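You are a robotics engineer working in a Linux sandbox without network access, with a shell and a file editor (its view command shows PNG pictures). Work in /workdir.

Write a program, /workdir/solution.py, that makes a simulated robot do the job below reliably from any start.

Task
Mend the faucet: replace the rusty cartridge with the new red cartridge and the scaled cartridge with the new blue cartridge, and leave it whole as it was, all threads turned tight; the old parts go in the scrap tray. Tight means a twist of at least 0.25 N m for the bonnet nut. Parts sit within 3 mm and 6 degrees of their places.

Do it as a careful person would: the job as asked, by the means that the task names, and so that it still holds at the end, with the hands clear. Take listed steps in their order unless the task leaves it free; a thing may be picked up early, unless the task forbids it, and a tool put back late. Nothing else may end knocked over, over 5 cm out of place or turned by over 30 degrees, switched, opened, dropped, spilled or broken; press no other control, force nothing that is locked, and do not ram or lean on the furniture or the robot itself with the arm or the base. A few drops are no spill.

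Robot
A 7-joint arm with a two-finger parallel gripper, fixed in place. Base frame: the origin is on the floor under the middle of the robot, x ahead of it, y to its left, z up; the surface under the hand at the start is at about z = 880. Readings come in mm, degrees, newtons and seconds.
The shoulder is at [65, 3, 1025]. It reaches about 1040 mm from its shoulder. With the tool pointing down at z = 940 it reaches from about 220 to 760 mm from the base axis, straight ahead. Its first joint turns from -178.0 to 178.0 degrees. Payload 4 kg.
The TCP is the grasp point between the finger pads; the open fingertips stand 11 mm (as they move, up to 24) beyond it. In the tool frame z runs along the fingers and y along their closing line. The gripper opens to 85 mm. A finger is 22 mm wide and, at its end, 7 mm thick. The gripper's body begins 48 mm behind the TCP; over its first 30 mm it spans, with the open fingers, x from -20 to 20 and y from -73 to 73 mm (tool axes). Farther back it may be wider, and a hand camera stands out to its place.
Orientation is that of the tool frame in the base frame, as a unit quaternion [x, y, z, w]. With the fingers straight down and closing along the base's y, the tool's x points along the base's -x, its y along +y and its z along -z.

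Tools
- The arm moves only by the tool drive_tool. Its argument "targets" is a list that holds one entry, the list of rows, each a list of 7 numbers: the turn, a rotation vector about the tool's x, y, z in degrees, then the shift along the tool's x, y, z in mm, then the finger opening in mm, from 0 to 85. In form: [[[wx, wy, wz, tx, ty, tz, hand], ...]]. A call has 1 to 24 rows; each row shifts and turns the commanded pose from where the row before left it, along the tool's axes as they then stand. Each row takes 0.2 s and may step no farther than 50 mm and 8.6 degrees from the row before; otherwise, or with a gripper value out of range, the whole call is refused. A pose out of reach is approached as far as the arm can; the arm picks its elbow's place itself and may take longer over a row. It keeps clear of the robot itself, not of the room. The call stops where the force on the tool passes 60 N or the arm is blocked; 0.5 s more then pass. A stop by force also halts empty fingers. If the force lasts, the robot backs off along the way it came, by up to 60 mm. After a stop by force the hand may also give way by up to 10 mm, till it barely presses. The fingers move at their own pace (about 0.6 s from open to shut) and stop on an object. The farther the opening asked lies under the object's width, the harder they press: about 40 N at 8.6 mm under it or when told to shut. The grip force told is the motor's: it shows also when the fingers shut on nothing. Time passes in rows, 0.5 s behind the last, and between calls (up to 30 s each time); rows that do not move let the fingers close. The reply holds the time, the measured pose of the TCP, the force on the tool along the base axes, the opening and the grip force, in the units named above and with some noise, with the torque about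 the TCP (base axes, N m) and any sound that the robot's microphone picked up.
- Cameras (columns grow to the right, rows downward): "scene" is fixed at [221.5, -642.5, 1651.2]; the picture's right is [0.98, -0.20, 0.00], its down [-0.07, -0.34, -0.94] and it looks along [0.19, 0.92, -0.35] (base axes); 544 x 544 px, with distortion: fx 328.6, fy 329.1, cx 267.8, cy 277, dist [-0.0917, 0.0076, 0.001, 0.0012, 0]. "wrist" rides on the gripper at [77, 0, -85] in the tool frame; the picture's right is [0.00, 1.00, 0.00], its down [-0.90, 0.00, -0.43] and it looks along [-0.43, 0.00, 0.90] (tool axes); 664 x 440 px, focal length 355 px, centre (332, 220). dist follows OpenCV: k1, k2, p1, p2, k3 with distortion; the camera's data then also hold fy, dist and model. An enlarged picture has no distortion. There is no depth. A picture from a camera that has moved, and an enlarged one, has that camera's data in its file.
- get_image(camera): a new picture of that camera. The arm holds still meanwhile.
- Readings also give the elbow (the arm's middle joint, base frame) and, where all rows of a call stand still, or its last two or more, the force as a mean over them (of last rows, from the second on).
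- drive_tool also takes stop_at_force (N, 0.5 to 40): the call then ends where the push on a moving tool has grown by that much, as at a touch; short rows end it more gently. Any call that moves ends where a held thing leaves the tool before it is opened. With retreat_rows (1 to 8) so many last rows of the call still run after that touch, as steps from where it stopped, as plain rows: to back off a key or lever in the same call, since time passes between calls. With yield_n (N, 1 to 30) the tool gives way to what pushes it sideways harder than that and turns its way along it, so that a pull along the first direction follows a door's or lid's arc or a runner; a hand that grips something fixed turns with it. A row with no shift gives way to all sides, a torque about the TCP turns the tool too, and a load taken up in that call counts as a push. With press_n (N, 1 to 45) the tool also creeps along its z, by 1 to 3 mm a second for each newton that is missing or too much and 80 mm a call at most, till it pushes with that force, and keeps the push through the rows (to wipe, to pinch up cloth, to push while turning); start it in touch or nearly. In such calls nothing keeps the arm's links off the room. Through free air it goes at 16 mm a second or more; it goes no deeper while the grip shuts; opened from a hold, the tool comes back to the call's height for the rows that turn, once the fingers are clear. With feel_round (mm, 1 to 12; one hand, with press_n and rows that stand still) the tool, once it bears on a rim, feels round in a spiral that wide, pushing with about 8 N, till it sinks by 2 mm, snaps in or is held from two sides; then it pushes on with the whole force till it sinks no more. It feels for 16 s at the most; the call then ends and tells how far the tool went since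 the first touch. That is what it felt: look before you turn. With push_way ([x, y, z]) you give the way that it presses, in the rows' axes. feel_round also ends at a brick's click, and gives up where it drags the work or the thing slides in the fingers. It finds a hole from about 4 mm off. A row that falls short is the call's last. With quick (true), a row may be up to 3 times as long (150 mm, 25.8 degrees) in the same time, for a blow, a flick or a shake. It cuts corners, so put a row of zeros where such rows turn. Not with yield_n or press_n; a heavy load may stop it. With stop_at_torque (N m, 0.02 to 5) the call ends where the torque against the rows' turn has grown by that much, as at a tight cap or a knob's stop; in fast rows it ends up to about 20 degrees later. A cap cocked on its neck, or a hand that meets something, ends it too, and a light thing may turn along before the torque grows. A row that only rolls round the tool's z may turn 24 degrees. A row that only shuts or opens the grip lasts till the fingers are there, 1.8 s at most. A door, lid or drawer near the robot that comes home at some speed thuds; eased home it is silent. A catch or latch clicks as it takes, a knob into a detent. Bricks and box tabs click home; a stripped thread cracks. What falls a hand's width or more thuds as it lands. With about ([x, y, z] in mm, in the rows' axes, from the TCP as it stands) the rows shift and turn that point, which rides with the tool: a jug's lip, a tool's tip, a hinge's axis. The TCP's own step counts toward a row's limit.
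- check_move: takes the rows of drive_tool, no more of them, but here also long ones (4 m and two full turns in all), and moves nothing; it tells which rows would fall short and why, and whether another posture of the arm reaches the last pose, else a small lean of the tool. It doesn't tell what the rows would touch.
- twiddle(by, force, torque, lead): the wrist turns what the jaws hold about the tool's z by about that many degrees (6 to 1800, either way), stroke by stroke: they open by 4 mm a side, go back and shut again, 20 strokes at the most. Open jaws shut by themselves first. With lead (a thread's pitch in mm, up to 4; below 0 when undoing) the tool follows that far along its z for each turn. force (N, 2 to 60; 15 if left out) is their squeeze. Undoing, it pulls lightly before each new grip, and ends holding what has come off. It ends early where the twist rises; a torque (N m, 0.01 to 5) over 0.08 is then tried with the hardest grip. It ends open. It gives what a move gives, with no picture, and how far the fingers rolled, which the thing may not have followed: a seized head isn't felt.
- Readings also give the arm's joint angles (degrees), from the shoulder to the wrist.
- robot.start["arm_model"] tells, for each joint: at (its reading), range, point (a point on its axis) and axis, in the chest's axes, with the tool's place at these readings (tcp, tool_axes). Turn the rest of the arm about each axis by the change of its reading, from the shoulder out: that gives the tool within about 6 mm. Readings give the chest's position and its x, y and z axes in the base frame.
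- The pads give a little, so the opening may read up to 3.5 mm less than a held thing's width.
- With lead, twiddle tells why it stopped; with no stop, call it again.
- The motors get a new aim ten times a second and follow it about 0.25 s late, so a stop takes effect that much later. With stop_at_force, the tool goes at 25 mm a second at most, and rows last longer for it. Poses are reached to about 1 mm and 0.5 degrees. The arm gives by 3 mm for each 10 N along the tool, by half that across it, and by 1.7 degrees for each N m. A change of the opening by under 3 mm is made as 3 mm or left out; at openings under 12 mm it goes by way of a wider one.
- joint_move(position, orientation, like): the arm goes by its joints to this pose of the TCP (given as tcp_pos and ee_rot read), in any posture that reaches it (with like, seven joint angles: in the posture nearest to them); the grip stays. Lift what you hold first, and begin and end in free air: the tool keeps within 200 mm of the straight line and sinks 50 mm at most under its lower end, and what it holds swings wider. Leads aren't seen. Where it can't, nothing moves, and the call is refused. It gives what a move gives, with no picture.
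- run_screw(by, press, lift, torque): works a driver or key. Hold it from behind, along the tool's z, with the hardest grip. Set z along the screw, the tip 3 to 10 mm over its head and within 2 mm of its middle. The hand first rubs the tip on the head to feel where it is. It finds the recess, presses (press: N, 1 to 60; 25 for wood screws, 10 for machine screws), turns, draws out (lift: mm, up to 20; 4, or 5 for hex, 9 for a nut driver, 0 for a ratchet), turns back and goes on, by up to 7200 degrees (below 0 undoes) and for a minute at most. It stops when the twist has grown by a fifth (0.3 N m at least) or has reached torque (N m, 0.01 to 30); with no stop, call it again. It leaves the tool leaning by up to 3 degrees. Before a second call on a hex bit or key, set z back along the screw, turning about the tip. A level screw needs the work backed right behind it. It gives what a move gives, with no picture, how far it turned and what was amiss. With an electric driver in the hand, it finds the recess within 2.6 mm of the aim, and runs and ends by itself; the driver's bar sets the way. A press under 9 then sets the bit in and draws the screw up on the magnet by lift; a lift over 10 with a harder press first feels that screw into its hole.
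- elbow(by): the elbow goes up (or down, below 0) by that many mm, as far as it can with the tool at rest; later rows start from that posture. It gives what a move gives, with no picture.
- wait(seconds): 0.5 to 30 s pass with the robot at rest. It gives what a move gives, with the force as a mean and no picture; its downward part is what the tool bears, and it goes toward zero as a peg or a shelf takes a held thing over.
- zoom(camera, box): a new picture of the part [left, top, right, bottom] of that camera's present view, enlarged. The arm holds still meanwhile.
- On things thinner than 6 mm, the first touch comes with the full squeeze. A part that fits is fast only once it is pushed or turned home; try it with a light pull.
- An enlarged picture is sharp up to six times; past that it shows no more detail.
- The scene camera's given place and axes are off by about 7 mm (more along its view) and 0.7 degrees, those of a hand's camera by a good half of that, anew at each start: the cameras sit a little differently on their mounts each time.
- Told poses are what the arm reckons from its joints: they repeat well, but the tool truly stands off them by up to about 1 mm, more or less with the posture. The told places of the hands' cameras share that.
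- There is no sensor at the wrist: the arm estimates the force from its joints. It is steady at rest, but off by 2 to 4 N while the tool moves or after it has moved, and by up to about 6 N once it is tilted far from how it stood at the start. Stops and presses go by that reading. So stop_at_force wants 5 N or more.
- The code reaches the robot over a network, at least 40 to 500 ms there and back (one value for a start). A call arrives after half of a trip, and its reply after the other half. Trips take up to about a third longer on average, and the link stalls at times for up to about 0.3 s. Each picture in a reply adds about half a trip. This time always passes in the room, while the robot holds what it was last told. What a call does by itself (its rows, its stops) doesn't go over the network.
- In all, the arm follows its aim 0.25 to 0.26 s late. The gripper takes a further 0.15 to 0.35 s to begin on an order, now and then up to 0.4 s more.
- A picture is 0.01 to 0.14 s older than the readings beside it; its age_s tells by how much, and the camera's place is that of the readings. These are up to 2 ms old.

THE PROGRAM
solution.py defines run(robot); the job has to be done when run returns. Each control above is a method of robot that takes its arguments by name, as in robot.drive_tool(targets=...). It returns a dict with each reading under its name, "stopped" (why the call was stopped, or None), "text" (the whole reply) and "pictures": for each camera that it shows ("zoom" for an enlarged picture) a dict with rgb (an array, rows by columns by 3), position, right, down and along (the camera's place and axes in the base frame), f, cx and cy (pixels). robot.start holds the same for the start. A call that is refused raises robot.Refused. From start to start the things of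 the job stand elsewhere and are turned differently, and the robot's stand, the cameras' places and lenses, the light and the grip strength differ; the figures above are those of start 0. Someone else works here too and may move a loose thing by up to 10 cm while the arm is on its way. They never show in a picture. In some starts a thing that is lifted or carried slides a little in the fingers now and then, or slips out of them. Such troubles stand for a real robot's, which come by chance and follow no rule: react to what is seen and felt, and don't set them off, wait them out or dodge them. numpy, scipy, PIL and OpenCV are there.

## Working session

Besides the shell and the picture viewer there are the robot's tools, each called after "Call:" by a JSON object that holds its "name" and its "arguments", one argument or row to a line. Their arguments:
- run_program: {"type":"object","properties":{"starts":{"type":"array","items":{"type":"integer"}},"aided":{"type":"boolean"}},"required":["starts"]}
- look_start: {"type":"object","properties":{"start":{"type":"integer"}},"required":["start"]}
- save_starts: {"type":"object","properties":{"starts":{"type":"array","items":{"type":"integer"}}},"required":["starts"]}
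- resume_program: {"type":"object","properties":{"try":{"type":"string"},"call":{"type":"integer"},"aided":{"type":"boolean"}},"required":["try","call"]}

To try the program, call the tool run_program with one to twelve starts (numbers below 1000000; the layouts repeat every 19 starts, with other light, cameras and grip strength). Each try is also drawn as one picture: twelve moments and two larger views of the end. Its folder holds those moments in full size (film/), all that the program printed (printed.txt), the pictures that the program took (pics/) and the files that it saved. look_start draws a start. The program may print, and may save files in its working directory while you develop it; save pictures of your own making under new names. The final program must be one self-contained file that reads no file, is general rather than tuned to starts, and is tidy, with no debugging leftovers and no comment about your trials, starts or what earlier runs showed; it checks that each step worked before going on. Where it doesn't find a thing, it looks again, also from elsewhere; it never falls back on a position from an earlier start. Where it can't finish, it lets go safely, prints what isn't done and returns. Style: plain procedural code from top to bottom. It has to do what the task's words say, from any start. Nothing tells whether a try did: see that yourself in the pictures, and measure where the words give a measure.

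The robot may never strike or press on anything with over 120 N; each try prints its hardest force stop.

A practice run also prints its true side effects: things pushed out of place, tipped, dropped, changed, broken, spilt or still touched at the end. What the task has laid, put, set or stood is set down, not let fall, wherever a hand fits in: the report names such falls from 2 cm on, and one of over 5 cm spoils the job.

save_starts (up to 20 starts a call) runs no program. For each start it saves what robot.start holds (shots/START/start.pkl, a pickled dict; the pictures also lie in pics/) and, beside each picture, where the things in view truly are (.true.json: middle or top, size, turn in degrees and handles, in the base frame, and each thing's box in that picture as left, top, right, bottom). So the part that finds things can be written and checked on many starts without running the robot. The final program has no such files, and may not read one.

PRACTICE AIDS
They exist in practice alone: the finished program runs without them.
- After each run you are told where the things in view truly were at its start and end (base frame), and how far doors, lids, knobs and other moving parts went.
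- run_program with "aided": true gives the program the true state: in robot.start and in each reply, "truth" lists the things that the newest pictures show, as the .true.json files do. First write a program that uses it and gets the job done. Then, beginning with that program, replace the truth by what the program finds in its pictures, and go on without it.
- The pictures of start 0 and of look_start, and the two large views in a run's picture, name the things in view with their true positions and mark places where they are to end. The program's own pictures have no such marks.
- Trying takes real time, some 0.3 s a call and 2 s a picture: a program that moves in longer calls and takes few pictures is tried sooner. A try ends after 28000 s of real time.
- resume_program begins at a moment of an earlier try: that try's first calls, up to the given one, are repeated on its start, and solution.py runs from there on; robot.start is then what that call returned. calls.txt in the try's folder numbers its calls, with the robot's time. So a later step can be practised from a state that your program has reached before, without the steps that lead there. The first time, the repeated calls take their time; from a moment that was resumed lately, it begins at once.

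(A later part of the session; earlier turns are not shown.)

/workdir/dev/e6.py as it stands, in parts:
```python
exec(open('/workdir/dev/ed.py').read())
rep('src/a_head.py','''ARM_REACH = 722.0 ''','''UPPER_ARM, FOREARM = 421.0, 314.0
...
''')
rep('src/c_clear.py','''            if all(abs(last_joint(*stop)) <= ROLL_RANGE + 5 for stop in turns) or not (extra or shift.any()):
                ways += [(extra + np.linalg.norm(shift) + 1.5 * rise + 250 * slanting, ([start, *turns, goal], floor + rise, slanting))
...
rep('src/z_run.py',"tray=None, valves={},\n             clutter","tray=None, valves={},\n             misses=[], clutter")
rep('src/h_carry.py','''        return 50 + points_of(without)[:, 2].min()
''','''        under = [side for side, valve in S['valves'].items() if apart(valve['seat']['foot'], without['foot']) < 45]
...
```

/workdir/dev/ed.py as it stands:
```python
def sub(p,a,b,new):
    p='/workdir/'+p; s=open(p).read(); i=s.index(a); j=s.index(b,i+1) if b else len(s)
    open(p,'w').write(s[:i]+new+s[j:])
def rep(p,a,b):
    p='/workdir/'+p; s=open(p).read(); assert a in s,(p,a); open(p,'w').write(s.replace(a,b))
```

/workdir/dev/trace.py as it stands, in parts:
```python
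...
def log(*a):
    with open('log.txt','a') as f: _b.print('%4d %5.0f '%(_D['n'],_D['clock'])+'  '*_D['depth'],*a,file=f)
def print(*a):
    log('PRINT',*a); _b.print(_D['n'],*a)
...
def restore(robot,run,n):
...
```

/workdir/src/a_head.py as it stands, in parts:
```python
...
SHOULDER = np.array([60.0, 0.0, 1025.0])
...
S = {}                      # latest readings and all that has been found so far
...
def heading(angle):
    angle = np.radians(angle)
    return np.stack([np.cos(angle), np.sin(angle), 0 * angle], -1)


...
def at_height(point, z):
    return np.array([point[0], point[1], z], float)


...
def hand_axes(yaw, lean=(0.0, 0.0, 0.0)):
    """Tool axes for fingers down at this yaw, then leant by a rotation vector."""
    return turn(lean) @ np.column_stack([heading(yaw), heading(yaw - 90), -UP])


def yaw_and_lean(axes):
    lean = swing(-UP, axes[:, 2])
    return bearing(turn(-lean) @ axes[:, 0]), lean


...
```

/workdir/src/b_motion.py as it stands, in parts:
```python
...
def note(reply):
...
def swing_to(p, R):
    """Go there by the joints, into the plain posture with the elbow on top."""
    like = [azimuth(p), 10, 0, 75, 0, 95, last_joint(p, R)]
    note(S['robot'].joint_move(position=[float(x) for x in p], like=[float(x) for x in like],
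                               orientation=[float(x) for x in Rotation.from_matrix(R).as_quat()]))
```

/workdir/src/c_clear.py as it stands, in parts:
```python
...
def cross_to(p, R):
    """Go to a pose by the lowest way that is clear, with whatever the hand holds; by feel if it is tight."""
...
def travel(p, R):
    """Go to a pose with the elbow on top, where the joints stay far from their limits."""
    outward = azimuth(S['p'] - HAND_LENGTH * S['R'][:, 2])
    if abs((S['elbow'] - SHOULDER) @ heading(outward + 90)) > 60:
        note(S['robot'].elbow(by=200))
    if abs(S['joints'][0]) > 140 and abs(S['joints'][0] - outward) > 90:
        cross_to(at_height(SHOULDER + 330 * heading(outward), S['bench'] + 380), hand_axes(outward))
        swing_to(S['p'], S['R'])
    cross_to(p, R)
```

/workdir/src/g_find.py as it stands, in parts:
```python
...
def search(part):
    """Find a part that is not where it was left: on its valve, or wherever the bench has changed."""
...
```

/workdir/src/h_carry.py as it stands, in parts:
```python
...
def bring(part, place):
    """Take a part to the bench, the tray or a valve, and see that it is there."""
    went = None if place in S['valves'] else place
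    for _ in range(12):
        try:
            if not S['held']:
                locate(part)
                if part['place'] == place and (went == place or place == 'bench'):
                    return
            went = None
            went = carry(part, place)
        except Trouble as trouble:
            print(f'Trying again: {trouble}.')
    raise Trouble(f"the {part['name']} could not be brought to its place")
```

```bash
cd /workdir && cat src/g_find.py
```

```text
# ---------------------------------------------------------------- finding the other things

def known_pixels(view):
    """Where the parts whose places are known show in this view."""
    mask = np.zeros(view['rgb'].shape[:2], np.uint8)
    for part in S['parts']:
        if part['place'] not in ('hand', 'lost'):
            points = part_points(part['shape'], part['foot'], part['axes'])
            cv2.fillConvexPoly(mask, cv2.convexHull(project(view, points).astype(np.int32)), 1)
    return cv2.dilate(mask, np.ones((11, 11))) > 0


def bare_pixels(view):
    """Where the picture shows bare bench: wide, smooth stretches of one hue."""
    light, slope = light_and_slope(view)
    _, patches, stats, _ = cv2.connectedComponentsWithStats((slope > 0.28).astype(np.uint8))
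    rough = ((patches > 0) & (stats[patches, cv2.CC_STAT_AREA] > 60)) | (light.max(-1) < 7.5)
    hue, unclipped = light / light.mean(-1, keepdims=True), light.max(-1) < 15.6
    usual = np.median(hue[~rough & unclipped & (light.min(-1) > 9)], 0)
    rough |= unclipped & (np.linalg.norm(hue - usual, axis=-1) > 0.045)
    _, patches, stats, _ = cv2.connectedComponentsWithStats(cv2.erode((~rough).astype(np.uint8), np.ones((5, 5))))
    return ((patches > 0) & (stats[patches, cv2.CC_STAT_AREA] > 4000)).astype(np.float32)


def survey():
    """Take wide pictures of the bench all round the faucet, to compare later ones with."""
    S['survey'] = []
    for along, front in ((190, 85), (190, -140), (0, -140), (-180, -140), (-180, 85), (0, 85)):
        place = on_faucet(along, front)
        view_from(place, 20, 320, [azimuth(place)])
        view = look()
        S['survey'].append(dict(view, known=known_pixels(view)))


def map_clutter():
    """Note how high other things stand on the bench: up to where some surveyed picture sees bare bench past them."""
    grid = level_grid(on_faucet(0, 0), 480, 4)
    bare = [bare_pixels(view) for view in S['survey']]
    solid, heights = (distances(obstacles(), grid + 2 * UP) > 14) & ~within_tray(grid), 0
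    for height in range(2, 70, 8):
        for view, mask in zip(S['survey'], bare):
            solid &= sample(mask, project(view, grid + height * UP)) < 0.5
        heights += np.float32(8) * solid
    S['clutter'] = (grid[0, 0], heights)


def overviews():
    """Each surveyed picture with a new one from the same pose."""
    S['grip'] = 85
    rise = max(S['bench'] + 200 - S['p'][2], 0)
    move(at_height(S['p'], min(S['p'][2] + rise, ceiling(S['p'], S['R']))))
    for before in S['survey']:
        travel(*before['hand'][:2])
        yield before, look()


def in_tray(x, y, height=0.0):
    middle, yaw = S['tray']
    return at_height(middle, S['bench'] + height) + x * heading(yaw) + y * heading(yaw + 90)


def within_tray(point):
    middle, yaw = S['tray']
    return (np.abs((point - middle) @ heading(np.array([yaw, yaw + 90])).T) < TRAY_HALF).all(-1)


def fit_tray(view):
    """Where the yellow tray fits best in this view: score, middle and direction."""
    grid, shade = level_grid(on_faucet(0, 0), 460, 4), tint(view['rgb'], 'yellow')
    yellow, seen = 1.0, True
    for level in (grid + 3 * UP, grid + (TRAY_HEIGHT - 1) * UP):
        pixels = project(view, level)
        yellow = np.minimum(yellow, np.clip(8 * sample(shade, pixels) - 3.2, -1, 1))
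        seen = seen & in_picture(view, pixels) & ((level - view['p']) @ view['R'][:, 2] > 0)
    patch, fits = level_grid(np.zeros(3), 120, 4), []
    for yaw in range(0, 180, 3):
        beyond = (np.abs(patch @ heading(np.array([yaw, yaw + 90])).T) - TRAY_HALF).max(-1)
        inner, outer = beyond < 0, (beyond > 0) & (beyond < 20)
        score = cv2.filter2D(yellow * seen, -1, (inner / inner.sum() - 0.5 * outer / outer.sum()).astype(np.float32))
        fits.append((score.max(), grid.reshape(-1, 3)[score.argmax()], yaw))
    return max(fits, key=by_first)


def tray_has_moved(view):
    """Whether this view shows bench where the tray was, or the tray where it was not. The dark hand tells nothing."""
    x, y, _ = level_grid(np.zeros(3), 120, 5).reshape(-1, 3).T
    beyond = np.maximum(np.abs(x) - TRAY_HALF[0], np.abs(y) - TRAY_HALF[1])
    pixels = project(view, in_tray(x[:, None], y[:, None], TRAY_HEIGHT / 2))
    rgb = sample(view['rgb'], pixels)
    yellow, telling = tint(rgb, 'yellow') > 0.4, in_picture(view, pixels) & (rgb.max(-1) > 100)
    wrong = np.where(yellow, beyond > 16, beyond < -12)
    return np.sum(wrong & telling) > 0.4 * np.sum(yellow & telling)


def find_tray():
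    """Look straight at the tray where it was last seen, and all round if it is not there."""
    seen = S['tray'] = S['tray'] or max((fit_tray(view) for view in S['survey']), key=by_first)[1:]
    for _ in range(3):
        view_from(seen[0], 22, 300)
        score, *seen = fit_tray(look())
        if score > 0.85:
            for part in parts_at('tray') if apart(seen[0], S['tray'][0]) > 8 else ():
                part['foot'] = seen[0] + turn(wrap(seen[1] - S['tray'][1], 180) * UP) @ (part['foot'] - S['tray'][0])
            S['tray'] = seen
            return
        seen = max((fit_tray(view) for _, view in overviews()), key=by_first)[1:]
    raise Trouble('the scrap tray is not to be seen')


def middle_of(part):
    return part['foot'] + part['shape']['top'] / 2 * part['axes'][:, 2]


def parts_at(place):
    return [part for part in S['parts'] if part['place'] == place]


def beside(part):
    """The part, and all that shares its valve with it."""
    return parts_at(part['place']) if part['place'] in S['valves'] else [part]


def top_of(side):
    return max(parts_at(side), key=lambda part: (part['shape']['seated'], part['shape']['top']))


def bare_shape(part):
    """What shows of the part's shape: a valve hides a cartridge's body."""
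    shape = part['shape']
    if shape is CARTRIDGE and part['place'] in S['valves']:
        return {'drums': shape['drums'][1:], 'circles': shape['circles'][:1]}
    return shape


def sight(part, reach):
    """Look for a standing part from here, within reach of its known place: its foot and axes, or None."""
    view = look_closely(middle_of(part), reach + (55 if part['shape'] is HANDLE else 32))
    share, foot, axes = fit_nearby(view, bare_shape(part), part['foot'], part['axes'], reach)
    return (foot, axes) if share > 0.4 else None


def shift_valve(side, shift):
    for part in parts_at(side):
        part['foot'] = part['foot'] + shift


def follow_valve(side):
    """Look at the valve's top part, from two sides if it seems shifted. Tells by how much, or None if it is not seen."""
    top, shifts, yaws = top_of(side), [], ()
    for _ in range(3):
        view_from(middle_of(top), 20, 150, yaws, parts_at(side))
        found = sight(top, 10)
        yaws = yaw_and_lean(S['R'])[0] + np.array([-120, 120])
        if found:
            top['axes'] = found[1]
            shifts.append(found[0] - top['foot'])
            if np.linalg.norm(shifts[-1]) < 0.9:
                return 0.0
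        if len(shifts) == 2:
            shift_valve(side, np.mean(shifts, 0))
            return np.linalg.norm(np.mean(shifts, 0))
    return None


def refind_faucet():
    """Find the stand again after it was shifted: the two valves' top parts at their spacing."""
    fits = {side: [] for side in S['valves']}
    for side, found in fits.items():
        top = top_of(side)
        shape = {key: bare_shape(top)[key] for key in ('drums', 'circles')}
        for front in (-60, 60):
            view_from(middle_of(top) + front * heading(faucet_line() + 90), 15, 260, [faucet_line()], parts_at(side))
            view = look()
            for foot in level_grid(top['foot'], 120, 40).reshape(-1, 3):
                share, foot, _ = fit_shift(view, shape, foot, np.eye(3), 22)
                found.append((share, foot - top['foot']))
    pairs = [(hot[0] * cold[0], hot[1], cold[1]) for hot in fits['hot'] for cold in fits['cold']
             if abs(apart(cap_of('hot') + hot[1], cap_of('cold') + cold[1]) - VALVE_SPACING) < 5]
    score, *shifts = max(pairs, key=by_first, default=[0])
    if score > 0.2:
        for side, shift in zip(('hot', 'cold'), shifts):
            shift_valve(side, shift)


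def check_valve(side):
    """Make sure that the valve's top part is there, and follow the faucet if it has shifted."""
    shift = follow_valve(side)
    if shift is None:
        refind_faucet()
    if shift is None or shift > 3:
        shifts = {each: follow_valve(each) for each in S['valves']}
        if shifts[side] is None:
            top = top_of(side)
            if top['shape'] is not SEAT:
                top['place'] = 'lost'
            raise Trouble(f"the {top['name']} is not to be seen on the faucet")


def coloured_spots(view, colour):
    """Places where something of this colour shows at the height of a cartridge's collar, other than the caps."""
    shade = cv2.GaussianBlur(tint(view['rgb'], colour), (0, 0), 3)
    caps = project(view, [middle_of(valve['handle']) + 14 * UP for valve in S['valves'].values()])
    pixels = [pixel for pixel in peaks(shade, 0.45, 8, 25)[0] if np.linalg.norm(caps - pixel, axis=1).min() > 15]
    points = on_plane(view, np.reshape(pixels, (-1, 2)), S['bench'] + 33)
    return [point for point in points if apart(point, on_faucet(0, 0)) < 400 and distances(obstacles(), point) > 8]


def find_cartridge(part):
    """Find a new cartridge among the spots of its colour, the nearest to the faucet first."""
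    spots = [spot for view in S['survey'] for spot in coloured_spots(view, part['colour'])]
    for spot in sorted(spots, key=lambda spot: apart(spot, on_faucet(0, 0)))[:8]:
        part['foot'] = at_height(spot, S['bench'])
        view_from(middle_of(part), 20, 190)
        found = sight(part, 16)
        if found:
            part.update(foot=found[0], place='bench')
            return
    search(part)


def news(before, view, colour):
    """How much there is round each pixel that was not there before, or that has the colour."""
    light, slope = light_and_slope(view)
    pixels = np.dstack(np.meshgrid(np.arange(light.shape[1]), np.arange(light.shape[0])))
    source = project(before, on_plane(view, pixels, S['bench'] + 20))
    old = sample(light_and_slope(before)[0], source)
    old += np.median(light - old, axis=(0, 1))
    change = np.maximum(light - cv2.dilate(old, np.ones((5, 5))), cv2.erode(old, np.ones((5, 5))) - light).max(-1)
    new = (change > 0.8) & (cv2.dilate(slope, np.ones((9, 9))) > 0.4) & in_picture(before, source) & ~before['known']
    if colour:
        new |= tint(view['rgb'], colour) > 0.45
    return cv2.GaussianBlur((new & ~known_pixels(view)).astype(np.float32), (0, 0), 14, borderType=cv2.BORDER_CONSTANT)


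def changed_spots(part):
    """Places on the bench or the stand where something new shows, each with how clearly."""
    grid = level_grid(on_faucet(0, 0, 18), 450, 5)
    local = (grid - on_faucet(0, 0)) @ turn(faucet_line() * UP)
    grid[(np.abs(local[..., :2]) < STAND[1][:2]).all(-1), 2] += STAND[2][2] - 4
    seen = np.sort([sample(news(before, view, part['colour']), project(view, grid)) for before, view in overviews()], 0)
    score = (seen[-1] + 0.5 * seen[-2] + 0.25 * seen[-3]) * (np.linalg.norm(grid - SHOULDER, axis=-1) < 760)
    return [(height, grid[row, column]) for (column, row), height in zip(*peaks(score, 0.12, 8, 13))]


def collar_colour(views, foot, axes):
    """Red or blue if a cartridge at this pose shows that colour, else None."""
    ring = heading(np.arange(0, 360, 15.0)) @ axes.T
    pixels = []
    for view in views:
        facing = ring[ring @ unit(view['p'] - foot) > 0]
        points = foot + np.vstack([13 * facing + 32 * axes[:, 2], 15 * facing + 29 * axes[:, 2]])
        pixels.extend(sample(view['rgb'], project(view, points)))
    return next((colour for colour in ('red', 'blue') if np.median(tint(np.array(pixels), colour)) > 0.3), None)


def identify(part, spot):
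    """Look at a spot from three sides for a part in any pose. Tells whether it is there, and notes how."""
    shape, side, bench = part['shape'], part['side'], S['bench']
    part['place'], S['grip'] = 'lost', 85
    seat = S['valves'][side]['seat']['foot']
    on_valve = apart(spot, seat) < 14
    views, yaws = [], ()
    for _ in range(3):
        view_from(spot, 32, 240, yaws, parts_at(side) if on_valve else ())
        views.append(look_closely(spot, 80))
        yaws = [yaw_and_lean(views[0]['hand'][1])[0] + 120 * len(views)]
    if on_valve:
        levels = bench + shape['seated'] + np.arange(0, 31 if shape is not NUT else 55, 3)
    else:
        levels = bench + np.array([46, 50, 54, 58, 62] if spot[2] > bench + 45 else [4] if within_tray(spot) else [0])
    share, foot, axes = fit_anyhow(views, shape, spot, levels)
    if share < 0.4 or (shape is CARTRIDGE and collar_colour(views, foot, axes) != part['colour']):
        return False
    if any(other['place'] != 'lost' and other['shape'] is shape and np.linalg.norm(other['foot'] - foot) < 20
           for other in S['parts']):
        return False
    part.update(foot=foot, axes=axes, place='astray')
    if axes[2, 2] > 0.992:
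        upright = turn(bearing(axes[:, 0]) * UP)
        if apart(foot, seat) < 2.5:
            part.update(foot=at_height(seat, foot[2]), axes=upright, place=side)
        elif foot[2] < bench + 8:
            place = 'tray' if within_tray(foot) else 'bench'
            part.update(foot=at_height(foot, bench + TRAY_FLOOR * (place == 'tray')), axes=upright, place=place)
    return True


def search(part):
    """Find a part that is not where it was left: on its valve, or wherever the bench has changed."""
    part['place'], last = 'lost', part['foot']
    on_valve = S['valves'][part['side']]['seat']['foot'] + (part['shape']['seated'] - SEAT['seated'] + 25) * UP
    spots = changed_spots(part) + [(0.6 if apart(last, on_valve) < 60 else 0.2, on_valve)]
    for _, spot in sorted(spots, key=lambda entry: apart(entry[1], last) / 1500 - entry[0]):
        if identify(part, spot):
            return
    raise Trouble(f"the {part['name']} is not to be seen")


def find_ports(part):
    """Turn the cartridge's axes to its two dark ports, seen from the side."""
    angles, yaws, seen, brass = np.arange(360.0), (), [], []
    for _ in range(3):
        view_from(part['foot'] + 14 * UP, 42, 250, yaws, [part])
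        view = look_closely(part['foot'] + 14 * UP, 25)
        rough = fit_shift(view, CARTRIDGE, part['foot'], part['axes'], 3, view['R'])
        share, foot, _ = fit_finely([view], CARTRIDGE, *rough[1:], view['R'].T[:2])
        if share < 0.45:
            raise Trouble(f"the {part['name']} has moved")
        ring = foot + 11.3 * heading(angles) + np.arange(12.5, 16)[:, None, None] * UP
        facing = (np.abs(wrap(angles - bearing(view['p'] - foot))) < 52) & in_sight(view, ring[0])
        r, g, b = sample(view['rgb'], project(view, ring[:, facing])).mean(0).T
        seen.extend(angles[facing])
        brass.extend((r - b) / (r + g + b + 30))
        unseen = np.setdiff1d(angles % 180, np.array(seen) % 180)
        if len(unseen) < 10:
            break
        gap = bearing(heading(2 * unseen).sum(0)) / 2
        yaws = (gap, gap + 180)
    spins = np.arange(0, 180, 0.5)
    inside = np.clip((22.5 - np.abs(wrap(np.array(seen) - spins[:, None], 180))) / 2, 0, 1)
    match = [-np.corrcoef(port, brass)[0, 1] if port.std() else 0 for port in inside]
    if max(match) < 0.6:
        raise Trouble(f"the ports of the {part['name']} do not show")
    part['axes'] = turn(spins[np.argmax(match)] * UP)


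def locate(part):
    """Find exactly where a part is now."""
    if part['place'] in S['valves']:
        return check_valve(part['place'])
    if part['place'] == 'lost' or (part['place'] == 'astray' and not identify(part, middle_of(part))):
        search(part)
    if part['place'] in ('bench', 'tray'):
        S['grip'] = 85
        view_from(middle_of(part), 20, 190, without=[part])
        found = sight(part, 14)
        if not found:
            part['place'] = 'lost'
            raise Trouble(f"the {part['name']} has moved")
        part['foot'], part['axes'] = found


def free_bench(near):
    """Look behind the faucet, near a place. Tells for a grid of points how far each is from any unknown thing."""
    middle, line = on_faucet(0, -135), heading(faucet_line())
    view_from(middle + 0.4 * ((near - middle) @ line) * line, 24, 340, [faucet_line() + 90])
    view, grid = look(), level_grid(middle, 300, 2)
    pixels = project(view, grid)
    shaded = sample(cv2.dilate(known_pixels(view).astype(np.float32), np.ones((41, 41))), pixels) > 0.9
    bare = (sample(bare_pixels(view), pixels) > 0.9) | (shaded & (clutter_height(grid) < 4))
    return grid[0, 0], 2 * cv2.distanceTransform(bare.astype(np.uint8), cv2.DIST_L2, 5)


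def leaning_cost(blocks, points, spot, spin):
    """How hard it is for a leaning hand to get at the top of a part that lies here, pointing this way."""
    p, costs = spot + 15 * heading(spin) + 25 * UP, [5000]
    for R in (hand_axes(spin + 180) @ turn([0, 48, 0]), hand_axes(spin) @ turn([0, -36, 0])):
        costs.append(hazard(blocks, points, [(p, R), (p + 70 * UP, R)]) + 150 * max(strain(p, R) + 10, 0))
    return min(costs)


def bench_goals(part, lying):
    """Costs, spots and spins for a part on bare bench behind the faucet, to stand there or to lie till it is stood up."""
    corner, free = free_bench(part['foot'])
    pitch = 20 if lying else 10
    spots = np.array([on_faucet(along, front) for along in range(-220, 221, pitch) for front in range(-220, -89, pitch)])
    blocks, points = obstacles([part]), hand_points(85 if part['shape'] is HANDLE else 60)
    bare, clear = sample(free, (spots - corner)[:, :2] / 2), distances(blocks, spots + 20 * UP)
    away = np.hypot(*(spots - middle_of(part)).T[:2])
    costs = 2 * away + 8 * np.maximum(55 - bare, 0) + 8 * np.maximum(65 - clear, 0) + 1000 * lying * (away < 30)
    usable = (bare > 28 + 10 * lying) & (clear > 40 + 5 * lying)
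    usable &= [NEAREST + 30 < apart(spot, SHOULDER) < 620 for spot in spots]
    goals = []
    for cost, spot in zip(costs[usable], spots[usable]):
        spins = np.arange(0, 360, 15)
        if part['shape'] is HANDLE and not lying:
            tips = spot + 55 * heading(spins)
            spins = spins[np.minimum(sample(free, (tips - corner)[:, :2] / 2), distances(blocks, tips + 20 * UP)) > 18]
        goals += [(cost + (leaning_cost(blocks, points, spot, spin) if lying else 0), spot, spin) for spin in spins]
    if not goals:
        raise Trouble(f"there is no room on the bench for the {part['name']}")
    return sorted(goals, key=by_first)


def tray_goals(part):
    """Costs, spots and spins for standing a part in the tray, clear of the walls and of what is in it."""
    spots = [in_tray(x, y, TRAY_FLOOR) for x in (-18, 0, 18) for y in (-36, 0, 36)]
    spots = [spot for spot in spots if all(apart(spot, other['foot']) > 50 for other in parts_at('tray') if other is not part)]
    return sorted([(2 * apart(spot, SHOULDER), spot, spin) for spot in spots for spin in range(0, 360, 20)], key=by_first)


def valve_goals(part, side):
    """Costs, spots and spins for a part on its valve: the lever outward, the ports across, the nut on its thread."""
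    shape, line = part['shape'], faucet_line()
    foot = at_height(S['valves'][side]['seat']['foot'], S['bench'] + shape['seated'])
    if shape is HANDLE:
        return [(0, foot, line if side == 'hot' else line + 180)]
    if shape is CARTRIDGE:
        return [(0, foot, line + 90), (0, foot, line - 90)]
    return [(0, foot + THREAD_LENGTH * UP, spin) for spin in range(0, 360, 15)]
```

```bash
cd /workdir && sed -n '222,400p' runs/039_start24/log.txt | grep -E "travel|slipped|PRINT|best_grasp|!!|> " | sed -E 's/ +/ /g' | cut -c1-220 | head -70
```

```text
1001 1556 travel [490.88 75.06 915.2 ] ax166.4/41.3 -> None err 0.7 j [ 34. 16. 7. 137. 107. 24. 38.] drift -1 
1005 1558 has_slid cold handle -> True hold [10.77 21.66 19.72] pitch -44.7 | p [490.99 74.92 915.64] ax166.8/41.4 T[498.0, 73.0, 908.0] yaw-94.0 tilt2 z[893.0, 923.0] 
1008 1562 travel [488.7 85.81 915.37] ax165.0/44.7 -> None err 0.5 j [ 38. 19. 6. 138. 107. 31. 32.] drift -1 
1009 1564 > drive_tool {'stop_at_force': 7} stop: stopped in row 5: the force on the tool changed by as much as was aske [] [489.5 85.9 901.8] F [2.8 0.7 0.9] Tz 0.07 w 71.9 
1010 1566 > drive_tool {'stop_at_force': 7} stop: stopped in row 2: the force on the tool changed by as much as was aske [] [489. 85.7 901.9] F [ 4.5 0.1 -0.2] Tz -0.04 w 71.9 
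1010 1566 feel_to [488.7 85.81 896.37] ax165.0/44.7 -> False at [489. 85.7 901.9] F [ 4.5 0.1 -0.2] 
1016 1575 travel [494.24 94.96 987.57] ax60.0/0.0 -> None err 0.7 j [20. 21. 11. 91. -4. 68. 52.] drift 4 
1017 1575 fit_nearby {} {} [500.27 105.23 879.85] ax-90.0/0.0 14 -> (0.81 [499.44 105.46 879.85] ax-97.3/0.0) 
1017 1575 sight cold handle 14 -> ([499.44 105.46 879.85] ax-97.3/0.0) T[497.0, 84.0, 894.0] yaw-97.0 tilt0 z[880.0, 908.0] 
1019 1579 travel [ 378.38 199.47 1025.73] ax90.0/0.0 -> None err 0.9 j [31. 11. -1. 98. 0. 71. 58.] drift -0 
1020 1579 fit_nearby {} {} [378.47 225.06 956.85] ax180.0/0.0 10 -> (0.75 [378.2 225.05 956.85] ax180.0/0.0) 
1020 1579 sight cold bonnet nut 10 -> ([378.2 225.05 956.85] ax180.0/0.0) T[378.0, 225.0, 970.0] yaw-164.0 tilt0 z[957.0, 983.0] 
1020 1579 follow_valve cold -> 0.00 
1020 1579 best_grasp cold handle cold ((0 [378.47 225.06 994.85] 180.08)) inf -> {} p [499.44 105.46 906.54] z [-0.15 -0.38 -0.91] yaw -112 w 28.3/45 lay False 
1023 1587 travel [499.44 105.46 949.35] ax-112.3/24.0 -> None err 1.1 j [ 46. 40. 40. 79. -5. 82. -122.] drift 19 
1024 1587 fit_nearby {} {} [499.44 105.46 879.85] ax-97.3/0.0 6 -> (0.65 [499.46 105.27 879.85] ax-95.9/0.0) 
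1024 1587 sight cold handle 6 -> ([499.46 105.27 879.85] ax-95.9/0.0) T[497.0, 84.0, 894.0] yaw-97.0 tilt0 z[880.0, 908.0] 
1028 1593 feel_to [499.46 105.27 906.54] ax-112.3/24.0 -> True at [499.4 105.6 907. ] F [-1. -0.8 -0.1] 
1031 1597 pick_up -> {} 
1034 1603 > drive_tool {} stop: stopped in row 9: the held thing left the tool; the commanded pose is ['heard: thud'] [ 472.7 131. 1106.3] F [0.1 0.2 0.8] Tz -0.03 w 0.0 
1034 1603 !! travel Trouble('the cold handle slipped out of the fingers')
1034 1603 !! put_down Trouble('the cold handle slipped out of the fingers')
1034 1603 PRINT Trying again: the cold handle slipped out of the fingers.
1036 1609 travel [ 647.57 301.43 1094.96] ax30.2/14.9 -> None err 0.4 j [ 23. 40. -11. 41. 8. 84. -0.] drift -3 
1039 1612 travel [ 646.05 86.6 1095.47] ax15.3/15.2 -> None err 1.2 j [ 5. 28. -7. 63. 5. 74. 3.] drift -2 
1042 1615 travel [ 512.46 94.14 1094.26] ax15.1/0.3 -> None err 0.6 j [ 7. 21. -8. 71. 3. 88. 1.] drift -2 
1045 1618 travel [ 331.43 94.05 1095.31] ax15.1/0.2 -> None err 1.0 j [ 8. -3. -11. 100. -0. 83. -3.] drift 1 
1048 1623 travel [ 323.59 332.63 1095.56] ax45.3/0.2 -> None err 1.2 j [ 32. 18. -28. 78. 8. 86. -14.] drift -8 
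1051 1627 travel [ 507.8 327.05 1095.1 ] ax30.2/0.5 -> None err 0.4 j [ 28. 37. -20. 47. 12. 98. -13.] drift -7 
1052 1627 changed_spots cold handle -> [8] 1.20[615. 85. 898.] 0.38[680. 140. 898.] 0.33[685. 215. 898.] 0.24[255. 160. 898.] 0.18[515. 220. 956.] 0.18[415. 215. 956.] 0.17[370. 175. 898.] 0.16[475. 255. 956.] 
1054 1631 travel [ 663.66 98.3 1016.31] ax15.0/0.0 -> None err 1.3 j [ 3. 46. -17. 44. 12. 91. -0.] drift -6 
1057 1635 travel [ 579.47 120.7 1016.31] ax135.0/0.0 -> None err 1.2 j [ -9. 39. -45. 66. 26. 85. 103.] drift -19 
1061 1645 travel [ 602.17 36.6 1016.31] ax-105.0/0.0 -> None err 0.7 j [ 25. 37. 43. 67. -25. 85. -91.] drift 18 
1062 1645 fit_anyhow ({} {} {}) {} [615.1 85.2 897.85] [879.85] -> (0.50 [612.7 85.21 909.69] ax56.9/2.5) mid [613.28 85.47 895.46] z [ 0.04 0.02 -1. ] x [0.55 0.84 0.04] cpu6.8
1062 1645 identify cold handle [615.1 85.2 897.85] -> True astray T[625.0, 103.0, 894.0] yaw57.0 tilt180 z[880.0, 908.0] cpu7.0
1064 1659 travel [ 533.16 151.68 1105.38] ax90.0/0.0 -> None err 0.9 j [ 6. 27. -22. 62. 10. 92. 65.] drift -7 
1065 1659 bench_goals -> [5652] 
1065 1659 best_grasp cold handle bench [5652] 5000 -> None None 
1065 1659 travel [ 533.16 151.68 1105.38] ax90.0/0.0 -> None err 0.9 j [ 6. 27. -22. 62. 10. 92. 65.] drift -7 
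1066 1659 bench_goals -> [1464] 
1066 1659 best_grasp cold handle aside [1464] inf -> {} p [613.75 85.69 904.88] z [ 0.04 0.02 -1. ] yaw 57 w 28.3/45 lay True 
1068 1664 travel [613.75 85.69 950.73] ax56.9/2.5 -> None err 0.8 j [ 1. 37. -13. 72. 8. 69. 43.] drift -6 
1072 1670 feel_to [613.75 85.69 904.88] ax56.9/2.5 -> True at [613.2 86.3 904.1] F [0.7 0.8 1.6] 
1078 1676 feel_to [614.5 85.4 912.9] ax57.0/2.6 -> True at [614. 86.1 913. ] F [ 0.3 0.8 -3. ] 
1078 1676 draw_off -> True 
1079 1678 pick_up -> {} 
1082 1683 travel [563.47 89.34 917.49] ax-14.9/0.2 -> None err 0.3 j [ 12. 34. 3. 84. -2. 62. -23.] drift 2 
1083 1685 > drive_tool {'stop_at_force': 7} stop: stopped in row 5: the force on the tool changed by as much as was aske [] [563.2 88.8 905.3] F [-1. 0.5 0.2] Tz 0.19 w 28.8 
1084 1686 > drive_tool {'stop_at_force': 7} stop: stopped in row 2: the force on the tool changed by as much as was aske [] [563.9 89.5 905.3] F [-1. -1.1 0.1] Tz 0.13 w 28.8 
1085 1687 > drive_tool {'stop_at_force': 7} stop: stopped in row 2: the force on the tool changed by as much as was aske [] [563.5 89.5 905.3] F [-1.9 -0.8 2.3] Tz 0.11 w 28.8 
1085 1687 feel_to [563.47 89.34 898.49] ax-14.9/0.2 -> False at [563.5 89.5 905.3] F [-1.9 -0.8 2.3] 
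1090 1693 travel [ 611.27 77.13 1012.56] ax-15.0/0.0 -> None err 0.4 j [ 10. 36. 4. 62. -2. 82. -21.] drift 2 
1093 1698 travel [ 549.56 138.62 1012.56] ax105.0/0.0 -> None err 1.1 j [ 2. 31. -24. 74. 13. 78. 79.] drift -10 
1097 1706 travel [ 527.16 54.44 1012.56] ax-135.0/0.0 -> None err 0.7 j [ 26. 25. 30. 83. -12. 75. -130.] drift 11 
1098 1706 fit_anyhow ({} {} {}) {} [562.67 90.06 894.1 ] [879.85] -> (0.51 [561.92 90.02 908.23] ax-14.0/3.3) mid [562.69 89.74 894.01] z [ 0.05 -0.02 -1. ] x [ 0.97 -0.24 0.06] cpu7.1
1098 1706 identify cold handle [562.67 90.06 894.1 ] -> True astray T[584.0, 85.0, 894.0] yaw-13.0 tilt180 z[880.0, 908.0] cpu7.2
1100 1720 travel [ 512.85 151.65 1105.38] ax90.0/0.0 -> None err 0.5 j [ 8. 24. -18. 66. 8. 91. 66.] drift -6 
1101 1720 bench_goals -> [5837] 
1101 1720 best_grasp cold handle bench [5837] 7000 -> None None 
1101 1720 travel [ 512.85 151.65 1105.38] ax90.0/0.0 -> None err 0.5 j [ 8. 24. -18. 66. 8. 91. 66.] drift -6 
1102 1720 bench_goals -> [1416] 
1102 1720 best_grasp cold handle aside [1416] inf -> {} p [583.34 79.71 899.99] z [ 0.22 0.71 -0.67] yaw 77 w 72.6/85 lay True 
1104 1725 travel [583.34 79.71 949.46] ax79.6/47.7 -> None err 0.5 j [-37. 40. -31. 96. -38. 51. 115.] drift -14 
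1105 1728 feel_to [583.34 79.71 899.99] ax79.6/47.7 -> True at [583.5 79. 900.7] F [2.7 1.6 3.8] 
1111 1735 feel_to [584. 79.3 909.2] ax80.0/47.6 -> True at [583.6 79.2 907.8] F [ 2.6 1. -2. ] 
1111 1735 draw_off -> True 
1112 1737 pick_up -> {} 
1116 1746 travel [492.23 72.13 913.31] ax165.4/42.1 -> None err 1.5 j [ 60. 21. 40. 138. 117. 15. 26.] drift -13 
1120 1750 > drive_tool {'stop_at_force': 7} stop: stopped in row 5: the force on the tool changed by as much as was aske [] [492.7 72.3 900.6] F [ 2.1 -0.6 1.5] Tz 0.11 w 72.4 
1121 1752 > drive_tool {'stop_at_force': 7} stop: stopped in row 2: the force on the tool changed by as much as was aske [] [492.6 72. 900.8] F [ 2.7 -1.9 1.8] Tz 0.09 w 72.4 
```

```bash
cd /workdir && cat src/d_camera.py; python3 - <<'E'
import re,glob,numpy as np
J=[]
for f in sorted(glob.glob('runs/03[4-9]_*/log.txt')):
    for l in open(f):
        m=re.search(r'err ([\d.]+) j \[([^\]]*)\] drift (-?\d+)',l)
        if m:
            j=np.array([float(x) for x in m.group(2).split()]); J.append([*j,float(m.group(3)),float(m.group(1))])
            if abs(j[4])>100 or j[5]<10 or abs(float(m.group(3)))>35: print(f[5:17],re.sub(' +',' ',l.strip())[:150])
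J=np.array(J); print(len(J)); print(np.percentile(J,[0,0.1,1,50,99,99.9,100],axis=0).round())
E
```

```text
# ---------------------------------------------------------------- cameras

def view_of(picture):
    """A picture with its lens and its told pose."""
    p, R = np.array(picture['position'], float), np.column_stack([picture['right'], picture['down'], picture['along']])
    return {'rgb': picture['rgb'], 'dist': picture.get('dist'), 'p': p, 'R': R, 'told': (p, R),
            'f': np.array([picture['f'], picture.get('fy', picture['f'])]),
            'c': np.array([picture['cx'], picture['cy']]) - 0.5}


def on_hand(view, p, R, mount):
    """A wrist view with the hand at this pose; the mount is a turn and a shift of the camera in its own axes."""
    axes = R @ S['eye_axes']
    return dict(view, hand=(p, R, S['width']), R=axes @ turn(mount[:3]), p=p + R @ S['eye'] + axes @ mount[3:])


def hand_in(view):
    """The hand's pose as a wrist picture tells it, which is finer than the arm's own reading."""
    R = view['told'][1] @ S['eye_axes'].T
    return view['told'][0] - S['eye_offset'] - R @ S['eye'], Rotation.from_matrix(R).as_matrix()


def wrist_view(picture):
    view = dict(view_of(picture), reading=(S['p'], S['R']))
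    S['p'], S['R'] = hand_in(view)
    return on_hand(view, S['p'], S['R'], S['mount'])


def look():
    return wrist_view(S['robot'].get_image(camera='wrist')['pictures']['wrist'])


def look_from_afar():
    return view_of(S['robot'].get_image(camera='scene')['pictures']['scene'])


def look_closely(point, half):
    """An enlarged wrist picture of all within `half` mm of a point."""
    view = on_hand(S['lens'], S['p'], S['R'], S['mount'])
    size = np.array(view['rgb'].shape[1::-1])
    depth = max((point - view['p']) @ view['R'][:, 2], 1.0)
    span = size * np.clip(2 * half * view['f'][0] / depth / size[1], 1 / 6, 1)
    corner = np.clip(project(view, point) - span / 2, 0, size - span)
    box = [int(x) for x in (*corner, *(corner + span))]
    return wrist_view(S['robot'].zoom(camera='wrist', box=box)['pictures']['zoom'])


def view_from(point, slant, distance, yaws=(), without=()):
    """Take the camera to a clear sight of the point, `slant` off the fingers' way and near one of the yaws."""
    options = []
    for lean in (0, 15):
        for farther in (0, 40, 80):
            for yaw in range(0, 360, 15):
                R = hand_axes(yaw, -lean * heading(azimuth(point) + 90))
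                back = R @ [np.sin(np.radians(slant)), 0, -np.cos(np.radians(slant))]
                p = point + (distance + farther) * back - R @ S['eye']
                if reachable(p, R):
                    effort = np.linalg.norm(p - S['p']) + abs(last_joint(p, R) - last_joint(S['p'], S['R']))
                    off = min((abs(wrap(yaw - wanted)) for wanted in yaws), default=0)
                    options.append((4 * lean + farther + 0.2 * effort + 3 * off, p, R, back))
    options.sort(key=by_first)
    blocks, others, points = obstacles(), obstacles(without), hand_points(max(S['width'], S['grip']))
    for margin in (15, 5, -100):
        for _, p, R, back in options:
            sight_line = point + np.arange(10, distance, 8)[:, None] * back
            if distances(others, sight_line).min() > margin and room(blocks, points, [(p, R)]) > 12:
                return travel(p, R)
    raise Trouble('there is no place to look from')


def project(view, points):
    local = (np.asarray(points, float) - view['p']) @ view['R']
    xy = local[..., :2] / np.maximum(local[..., 2:], 1.0)
    if view['dist'] is not None:
        k1, k2, p1, p2, k3 = view['dist']
        x, y = np.moveaxis(np.clip(xy, -1.5, 1.5), -1, 0)
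        r = x * x + y * y
        gain = 1 + r * (k1 + r * (k2 + r * k3))
        xy = np.stack([x * gain + 2 * p1 * x * y + p2 * (r + 2 * x * x),
                       y * gain + 2 * p2 * x * y + p1 * (r + 2 * y * y)], -1)
    return xy * view['f'] + view['c']


def on_plane(view, pixels, z):
    """Where the rays through these pixels meet the level z."""
    xy = (np.reshape(pixels, (-1, 2)) - view['c']) / view['f']
    if view['dist'] is not None and len(xy):
        xy = cv2.undistortPoints(xy[:, None], np.eye(3), np.asarray(view['dist'], float))[:, 0]
    rays = np.column_stack([xy, np.ones(len(xy))]) @ view['R'].T
    points = view['p'] + rays * ((z - view['p'][2]) / np.minimum(rays[:, 2:], -1e-3))
    return points.reshape(np.shape(pixels)[:-1] + (3,))


def in_picture(view, pixels, margin=2):
    size = np.array(view['rgb'].shape[1::-1])
    return np.all((pixels >= margin) & (pixels <= size - 1 - margin), axis=-1)


def sample(image, pixels):
    flat = np.asarray(pixels, np.float32).reshape(-1, 2)
    padded = np.pad(flat, ((0, 512 - len(flat) % 512), (0, 0))).reshape(-1, 512, 2)
    values = cv2.remap(image, padded, None, cv2.INTER_LINEAR).reshape((-1,) + image.shape[2:])
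    return values[:len(flat)].reshape(np.shape(pixels)[:-1] + image.shape[2:])


def level_grid(centre, half, pitch):
    """Points of a level square; rows run along y and columns along x."""
    steps = np.arange(-round(half / pitch), round(half / pitch) + 1) * pitch
    x, y = np.meshgrid(steps, steps)
    return centre + np.stack([x, y, 0 * x], -1)


def light_and_slope(view):
    """A smoothed picture on a scale of even noise, and how steeply it changes."""
    light = cv2.GaussianBlur(np.sqrt(view['rgb'].astype(np.float32) + 8), (0, 0), 1.2)
    return light, np.hypot(cv2.Sobel(light, -1, 1, 0), cv2.Sobel(light, -1, 0, 1)).max(-1) / 8


def tint(rgb, colour):
    """How strongly each pixel shows the colour, whatever its brightness."""
    r, g, b = np.moveaxis(rgb.astype(np.float32), -1, 0)
    if colour == 'red':
        excess = r - g - 1.5 * np.maximum(g - b, 0) - np.maximum(b - g, 0)
    elif colour == 'blue':
        excess = np.minimum(b - r, 2 * (b - g))
    else:
        excess = np.minimum(g - b, 4 * (r - g) + 20)
    return 3 * excess / (r + g + b + 60)


def peaks(image, floor, count, spacing=5):
    """Columns, rows and heights of the highest local maxima."""
    rows, columns = np.nonzero((image >= cv2.dilate(image, np.ones((spacing, spacing)))) & (image > floor))
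    order = np.argsort(-image[rows, columns])[:count]
    return np.column_stack([columns[order], rows[order]]), image[rows[order], columns[order]]


035_start1/l 338 564 travel [ 34.4 -414.81 964.03] ax-29.4/48.0 -> None err 1.1 j [-127. 24. 0. 115. -55. 64. 134.] drift 70
035_start18/ 254 403 travel [387.34 210.48 958.2 ] ax80.1/48.1 -> None err 0.5 j [-12. 17. -11. 131. -67. 49. 136.] drift 89
035_start18/ 269 427 travel [369.79 204.79 918.68] ax-179.7/42.2 -> None err 0.6 j [ 29. 19. -42. 141. 87. 51. 37.] drift -109
035_start18/ 434 732 travel [272.36 100.41 919.37] ax119.8/54.2 -> None err 0.8 j [-44. 37. -35. 122. -22. 66. 144.] drift 50
035_start18/ 650 1066 travel [473.58 224.39 957.52] ax175.2/24.0 -> None err 0.7 j [ 22. 18. -22. 109. 37. 43. 108.] drift -39
035_start18/ 668 1095 travel [518.63 199.96 956.93] ax77.9/56.0 -> None err 0.8 j [-42. 44. -53. 111. -41. 33. 114.] drift 59
035_start18/ 672 1100 travel [518.08 197.55 965.65] ax77.9/58.8 -> None err 0.5 j [-25. 35. -24. 112. -65. 52. 134.] drift 79
035_start18/ 920 1517 travel [489.94 89.73 957.73] ax75.0/36.0 -> None err 0.7 j [-23. 23. -13. 109. -40. 53. 111.] drift 48
035_start18/ 1063 1788 travel [517.74 187.14 926.57] ax175.5/53.0 -> None err 1.4 j [ 47. 25. 4. 133. 115. 40. 23.] drift -130
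035_start2/l 157 228 travel [ 185.22 -260.31 955.89] ax13.2/40.4 -> None err 0.5 j [-87. 19. 16. 119. -37. 75. 140.] drift 60
035_start2/l 172 260 travel [ 186.21 -256.75 956.18] ax-0.9/46.9 -> None err 0.7 j [-95. 24. 7. 115. -36. 80. 129.] drift 58
035_start2/l 187 281 travel [ 361.05 -267.74 915.52] ax30.3/41.9 -> None err 1.3 j [-23. 40. -7. 91. 34. 83. 32.] drift -39
035_start2/l 193 294 travel [ 373.09 -256.85 913.04] ax-154.1/51.2 -> None err 0.9 j [-66. 34. 12. 114. -58. 72. -35.] drift 77
035_start2/l 257 405 travel [286.79 -99.04 957.64] ax83.5/48.0 -> None err 0.4 j [ -8. 22. -44. 131. 47. 82. 16.] drift -91
035_start2/l 275 442 travel [286.73 -99.25 957.26] ax83.6/48.0 -> None err 0.8 j [ -5. 21. -40. 130. 46. 80. 18.] drift -89
035_start2/l 376 598 travel [ 321.58 -123.15 957.53] ax30.5/36.0 -> None err 1.1 j [-83. 5. -21. 134. -44. 53. 124.] drift 68
035_start2/l 595 919 travel [ 467.05 -235.51 957.58] ax11.6/36.0 -> None err 1.6 j [-55. 18. -6. 116. -51. 39. 100.] drift 58
035_start2/l 617 952 travel [ 648.45 -338.71 956.32] ax82.1/44.0 -> None err 0.7 j [-18. 54. -16. 55. 58. 80. 75.] drift -37
035_start2/l 1125 2041 travel [ 411.44 -113.29 955.8 ] ax-135.4/36.0 -> None err 0.7 j [-28. 15. 24. 122. -50. 61. -52.] drift 66
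036_start5/l 417 595 travel [505.14 26.19 916.57] ax60.0/41.9 -> None err 0.6 j [-62. 40. -56. 116. -18. 29. 92.] drift -39
039_start24/ 1001 1556 travel [490.88 75.06 915.2 ] ax166.4/41.3 -> None err 0.7 j [ 34. 16. 7. 137. 107. 24. 38.] drift -1
039_start24/ 1008 1562 travel [488.7 85.81 915.37] ax165.0/44.7 -> None err 0.5 j [ 38. 19. 6. 138. 107. 31. 32.] drift -1
039_start24/ 1116 1746 travel [492.23 72.13 913.31] ax165.4/42.1 -> None err 1.5 j [ 60. 21. 40. 138. 117. 15. 26.] drift -13
039_start24/ 1128 1763 travel [ 504.89 97.18 1012.76] ax75.0/0.0 -> None err 0.7 j [ 58. 47. 92. 87. 133. -94. -73.] drift -136
039_start24/ 1136 1777 travel [ 647.57 301.43 1094.96] ax30.2/14.9 -> None err 1.0 j [ 50. 56. 95. 44. 105. -104. -152.] drift -155
039_start24/ 1140 1784 travel [ 646.05 86.6 1095.47] ax15.3/15.2 -> None err 0.5 j [ 44. 52. 98. 64. 115. -99. -138.] drift -144
039_start24/ 1143 1790 travel [ 512.46 94.14 1094.26] ax15.1/0.3 -> None err 0.3 j [ 35. 22. 36. 73. 167. -89. -165.] drift -168
039_start24/ 1145 1794 travel [ 331.43 94.05 1095.31] ax15.1/0.2 -> None err 0.8 j [ 95. 34. 122. 102. 152. -97. -136.] drift -132
039_start24/ 1149 1799 travel [ 323.59 332.63 1095.56] ax45.3/0.2 -> None err 1.1 j [ 102. 37. 95. 81. 142. -99. -148.] drift -141
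039_start24/ 1153 1805 travel [ 507.8 327.05 1095.1 ] ax30.2/0.5 -> None err 0.6 j [ 60. 43. 64. 49. 142. -105. -165.] drift -159
039_start24/ 1156 1810 travel [ 548.66 73.3 1016.31] ax15.0/0.0 -> None err 0.2 j [ 40. 33. 55. 79. 153. -82. -151.] drift -157
039_start24/ 1159 1816 travel [ 464.47 95.7 1016.31] ax135.0/0.0 -> None err 0.7 j [ 25. 16. 15. 93. 176. -71. -53.] drift -175
3611
[[-151.  -19.  -89.   21.  -81. -105. -165. -175.    0.]
 [-149.  -14.  -67.   22.  -61.  -98. -152. -156.    0.]
 [-108.   -9.  -47.   23.  -32.   45. -138.  -16.    0.]
 [  -6.   22.   -6.   80.    1.   79.   15.   -1.    1.]
 [  62.   56.   45.  127.   26.  108.  148.   18.    2.]
 [  83.   59.   93.  136.  146.  113.  154.   69.    2.]
 [ 102.   60.  122.  141.  176.  114.  169.   89.    3.]]
```

```bash
cd /workdir && cp -r src old/src_039 && cat > /tmp/e.py <<'E'
exec(open('dev/ed.py').read())
rep('src/c_clear.py','''    if abs(S['joints'][0]) > 140 and abs(S['joints'][0] - outward) > 90:
        cross_to(at_height(SHOULDER + 330 * heading(outward), S['bench'] + 380), hand_axes(outward))
        swing_to(S['p'], S['R'])
''','''    wrist_flipped = S['joints'][5] < 0
    if wrist_flipped or (abs(S['joints'][0]) > 140 and abs(S['joints'][0] - outward) > 90):
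        yaw = yaw_and_lean(S['R'])[0] if wrist_flipped else outward
        cross_to(at_height(SHOULDER + 330 * heading(outward), S['bench'] + 380), hand_axes(yaw))
        swing_to(S['p'], hand_axes(outward))
''')
rep('src/h_carry.py','''    for _ in range(12):
        try:
            if not S['held']:''','''    for _ in range(24):
        try:
            if not S['held']:''')
E
python3 /tmp/e.py
cat > dev/y5.py <<'E'

def _run(robot):
    restore(robot,'039_start24',1128); note(robot.start)
    log('J',S['joints'])
    for b in S['survey'][:3]:
        travel(*b['hand'][:2])
E
./build.sh dev/trace.py dev/y5.py; sed -n 1,3p runs/039_start24/calls.txt | cut -c1-150; grep -E "^ *112[6-9]" runs/039_start24/calls.txt | cut -c1-150; cat dev/mc.sh; sed -n 1,200p dev/mc.py
```

```text
1860 solution.py
1 1.2 s drive_tool
2 1.3 s get_image
3 1.5 s get_image
1126 1758.4 s drive_tool
1127 1762.5 s drive_tool
1128 1763.3 s drive_tool
1129 1763.4 s zoom
#!/bin/bash
# mc.sh "seeds expr" seconds
cd /workdir
OMP_NUM_THREADS=1 timeout ${2:-540} python3 dev/mc.py "list($1)[0::2]" > /tmp/mc0.txt 2>&1 &
OMP_NUM_THREADS=1 timeout ${2:-540} python3 dev/mc.py "list($1)[1::2]" > /tmp/mc1.txt 2>&1; wait
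__name__='x'
exec(open('/workdir/dev/g5.py').read())
RUNS=['037_start%d'%k for k in (11,18,20,21,22,23,24,25,26,27,29,33)]
def free_bench(near):
    corner,H=S['clutter']
    bare=cv2.resize((H<4).astype(np.uint8),None,fx=2,fy=2,interpolation=cv2.INTER_NEAREST)
    return corner,2*cv2.distanceTransform(bare,cv2.DIST_L2,5)
_C={}
def setup(seed):
    rng=np.random.default_rng(seed); run=RUNS[rng.integers(len(RUNS))]; side=['hot','cold'][rng.integers(2)]
    if run not in _C:
        _C[run]=(pickle.load(open(f'/workdir/runs/{run}/snap.pkl','rb')),pickle.load(open(f'/workdir/runs/{run}/clutter.pkl','rb')),[l.split() for l in open(f'/workdir/runs/{run}/log.txt') if ' pick_up ' in l and '->' not in l and '!!' not in l])
    snap,cl,picks=_C[run]
    pk=picks[rng.integers(len(picks))]
    S.update(pickle.loads(snap[int(pk[0])])); S['clutter']=cl; S['misses']=[]
    for q in S['parts']: q['shape']={26:NUT if 'rests' in q['shape'] else SEAT,69:CARTRIDGE,28.5:HANDLE}[q['shape']['top']]
    part=[q for q in S['parts'] if q['name']==' '.join(pk[3:-1])][0]; shape=part['shape']; src=part['foot']
    blocks=obstacles([part])
    for _ in range(1000):
        if shape is CARTRIDGE: spin,tilt=0,[81,81,81,81,102][rng.integers(5)]
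        elif shape is NUT: spin,tilt=0,[90,90,180,180,0][rng.integers(5)]
        else: spin,tilt=[(0,180),(0,180),(83,90),(-83,90),(0,0)][rng.integers(5)]
        axes=Rotation.from_euler('zyz',[spin,tilt,rng.uniform(0,360)],degrees=True).as_matrix()
        pts=part_points(shape,np.zeros(3),axes)
        foot=at_height(src+rng.normal(0,[40,80][rng.integers(2)],3),S['bench']-pts[:,2].min())
        if within_tray(foot+pts.mean(0)): foot[2]+=4
        if distances(blocks,foot+pts).min()>0 and clutter_height(foot+pts).max()<4 and apart(foot,SHOULDER)>150: break
    part.update(foot=foot,axes=axes,place='astray' if tilt else 'tray' if within_tray(foot) else 'bench',laid=0)
    S['p']=at_height(foot,S['bench']+200); S['R']=hand_axes(azimuth(foot))
    loc=(foot+pts.mean(0)-on_faucet(0,0))@turn(faucet_line()*UP)
    return part,'%d %s %s tilt%d along %.0f front %.0f dir %.0f r %.0f'%(seed,run[9:],part['name'],tilt,loc[0],loc[1],wrap(bearing(axes[:,2 if 10<tilt<170 else 0])-faucet_line()),apart(foot,SHOULDER))
def sim(seed,verbose=False):
    part,text=setup(seed); steps=[]; t=time.process_time(); part['tries']=0
    for k in range(6):
        g=None
        for place,limit in stages(part,'bench'):
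            try: goals=bench_goals(part,place=='aside')
            except Trouble: return text+' NOPARK'
            g=best_grasp(part,place,goals,limit)
            if g: break
        if not g:
            steps.append('none')
            if steps[-2:]==['none']*2: return text+' FAIL '+' '.join(steps)+' cpu%.0f'%(time.process_time()-t)
            continue
        pts=hand_points(g['open']); cl=cluttered(pts,g['p'],g['R']); rm=room(obstacles([part]),pts,[(g['p'],g['R'])])
        c,p,R,spot=best_placing(part,g,place,goals)
        steps.append('%s(w%.0f r%.0f c%d/%d l%.0f)'%('skew' if g['skewed'] else 'lay' if g['lay'] else 'up',g['width'],min(rm,99),cl,cluttered(pts,p,R),np.degrees(np.arccos(min(1,-g['R'][2,2])))))
        if verbose: print(steps[-1],g['p'],g['R'][:,2],'->',c,p,R[:,2],(spot-on_faucet(0,0))@turn(faucet_line()*UP),goals[0][0])
        part.update(foot=p+R@g['hold'][0],axes=R@g['hold'][1])
        part['place']='astray'; S['p'],S['R']=p+100*UP,hand_axes(azimuth(p))
        if part['axes'][2,2]>0.99: return text+' ok '+' '.join(steps)+' cpu%.0f'%(time.process_time()-t)
    return text+' LOOP '+' '.join(steps)
if len(sys.argv)>1 and sys.argv[0].endswith('mc.py'):
    for seed in eval(sys.argv[1]): print(sim(seed),flush=True)
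```

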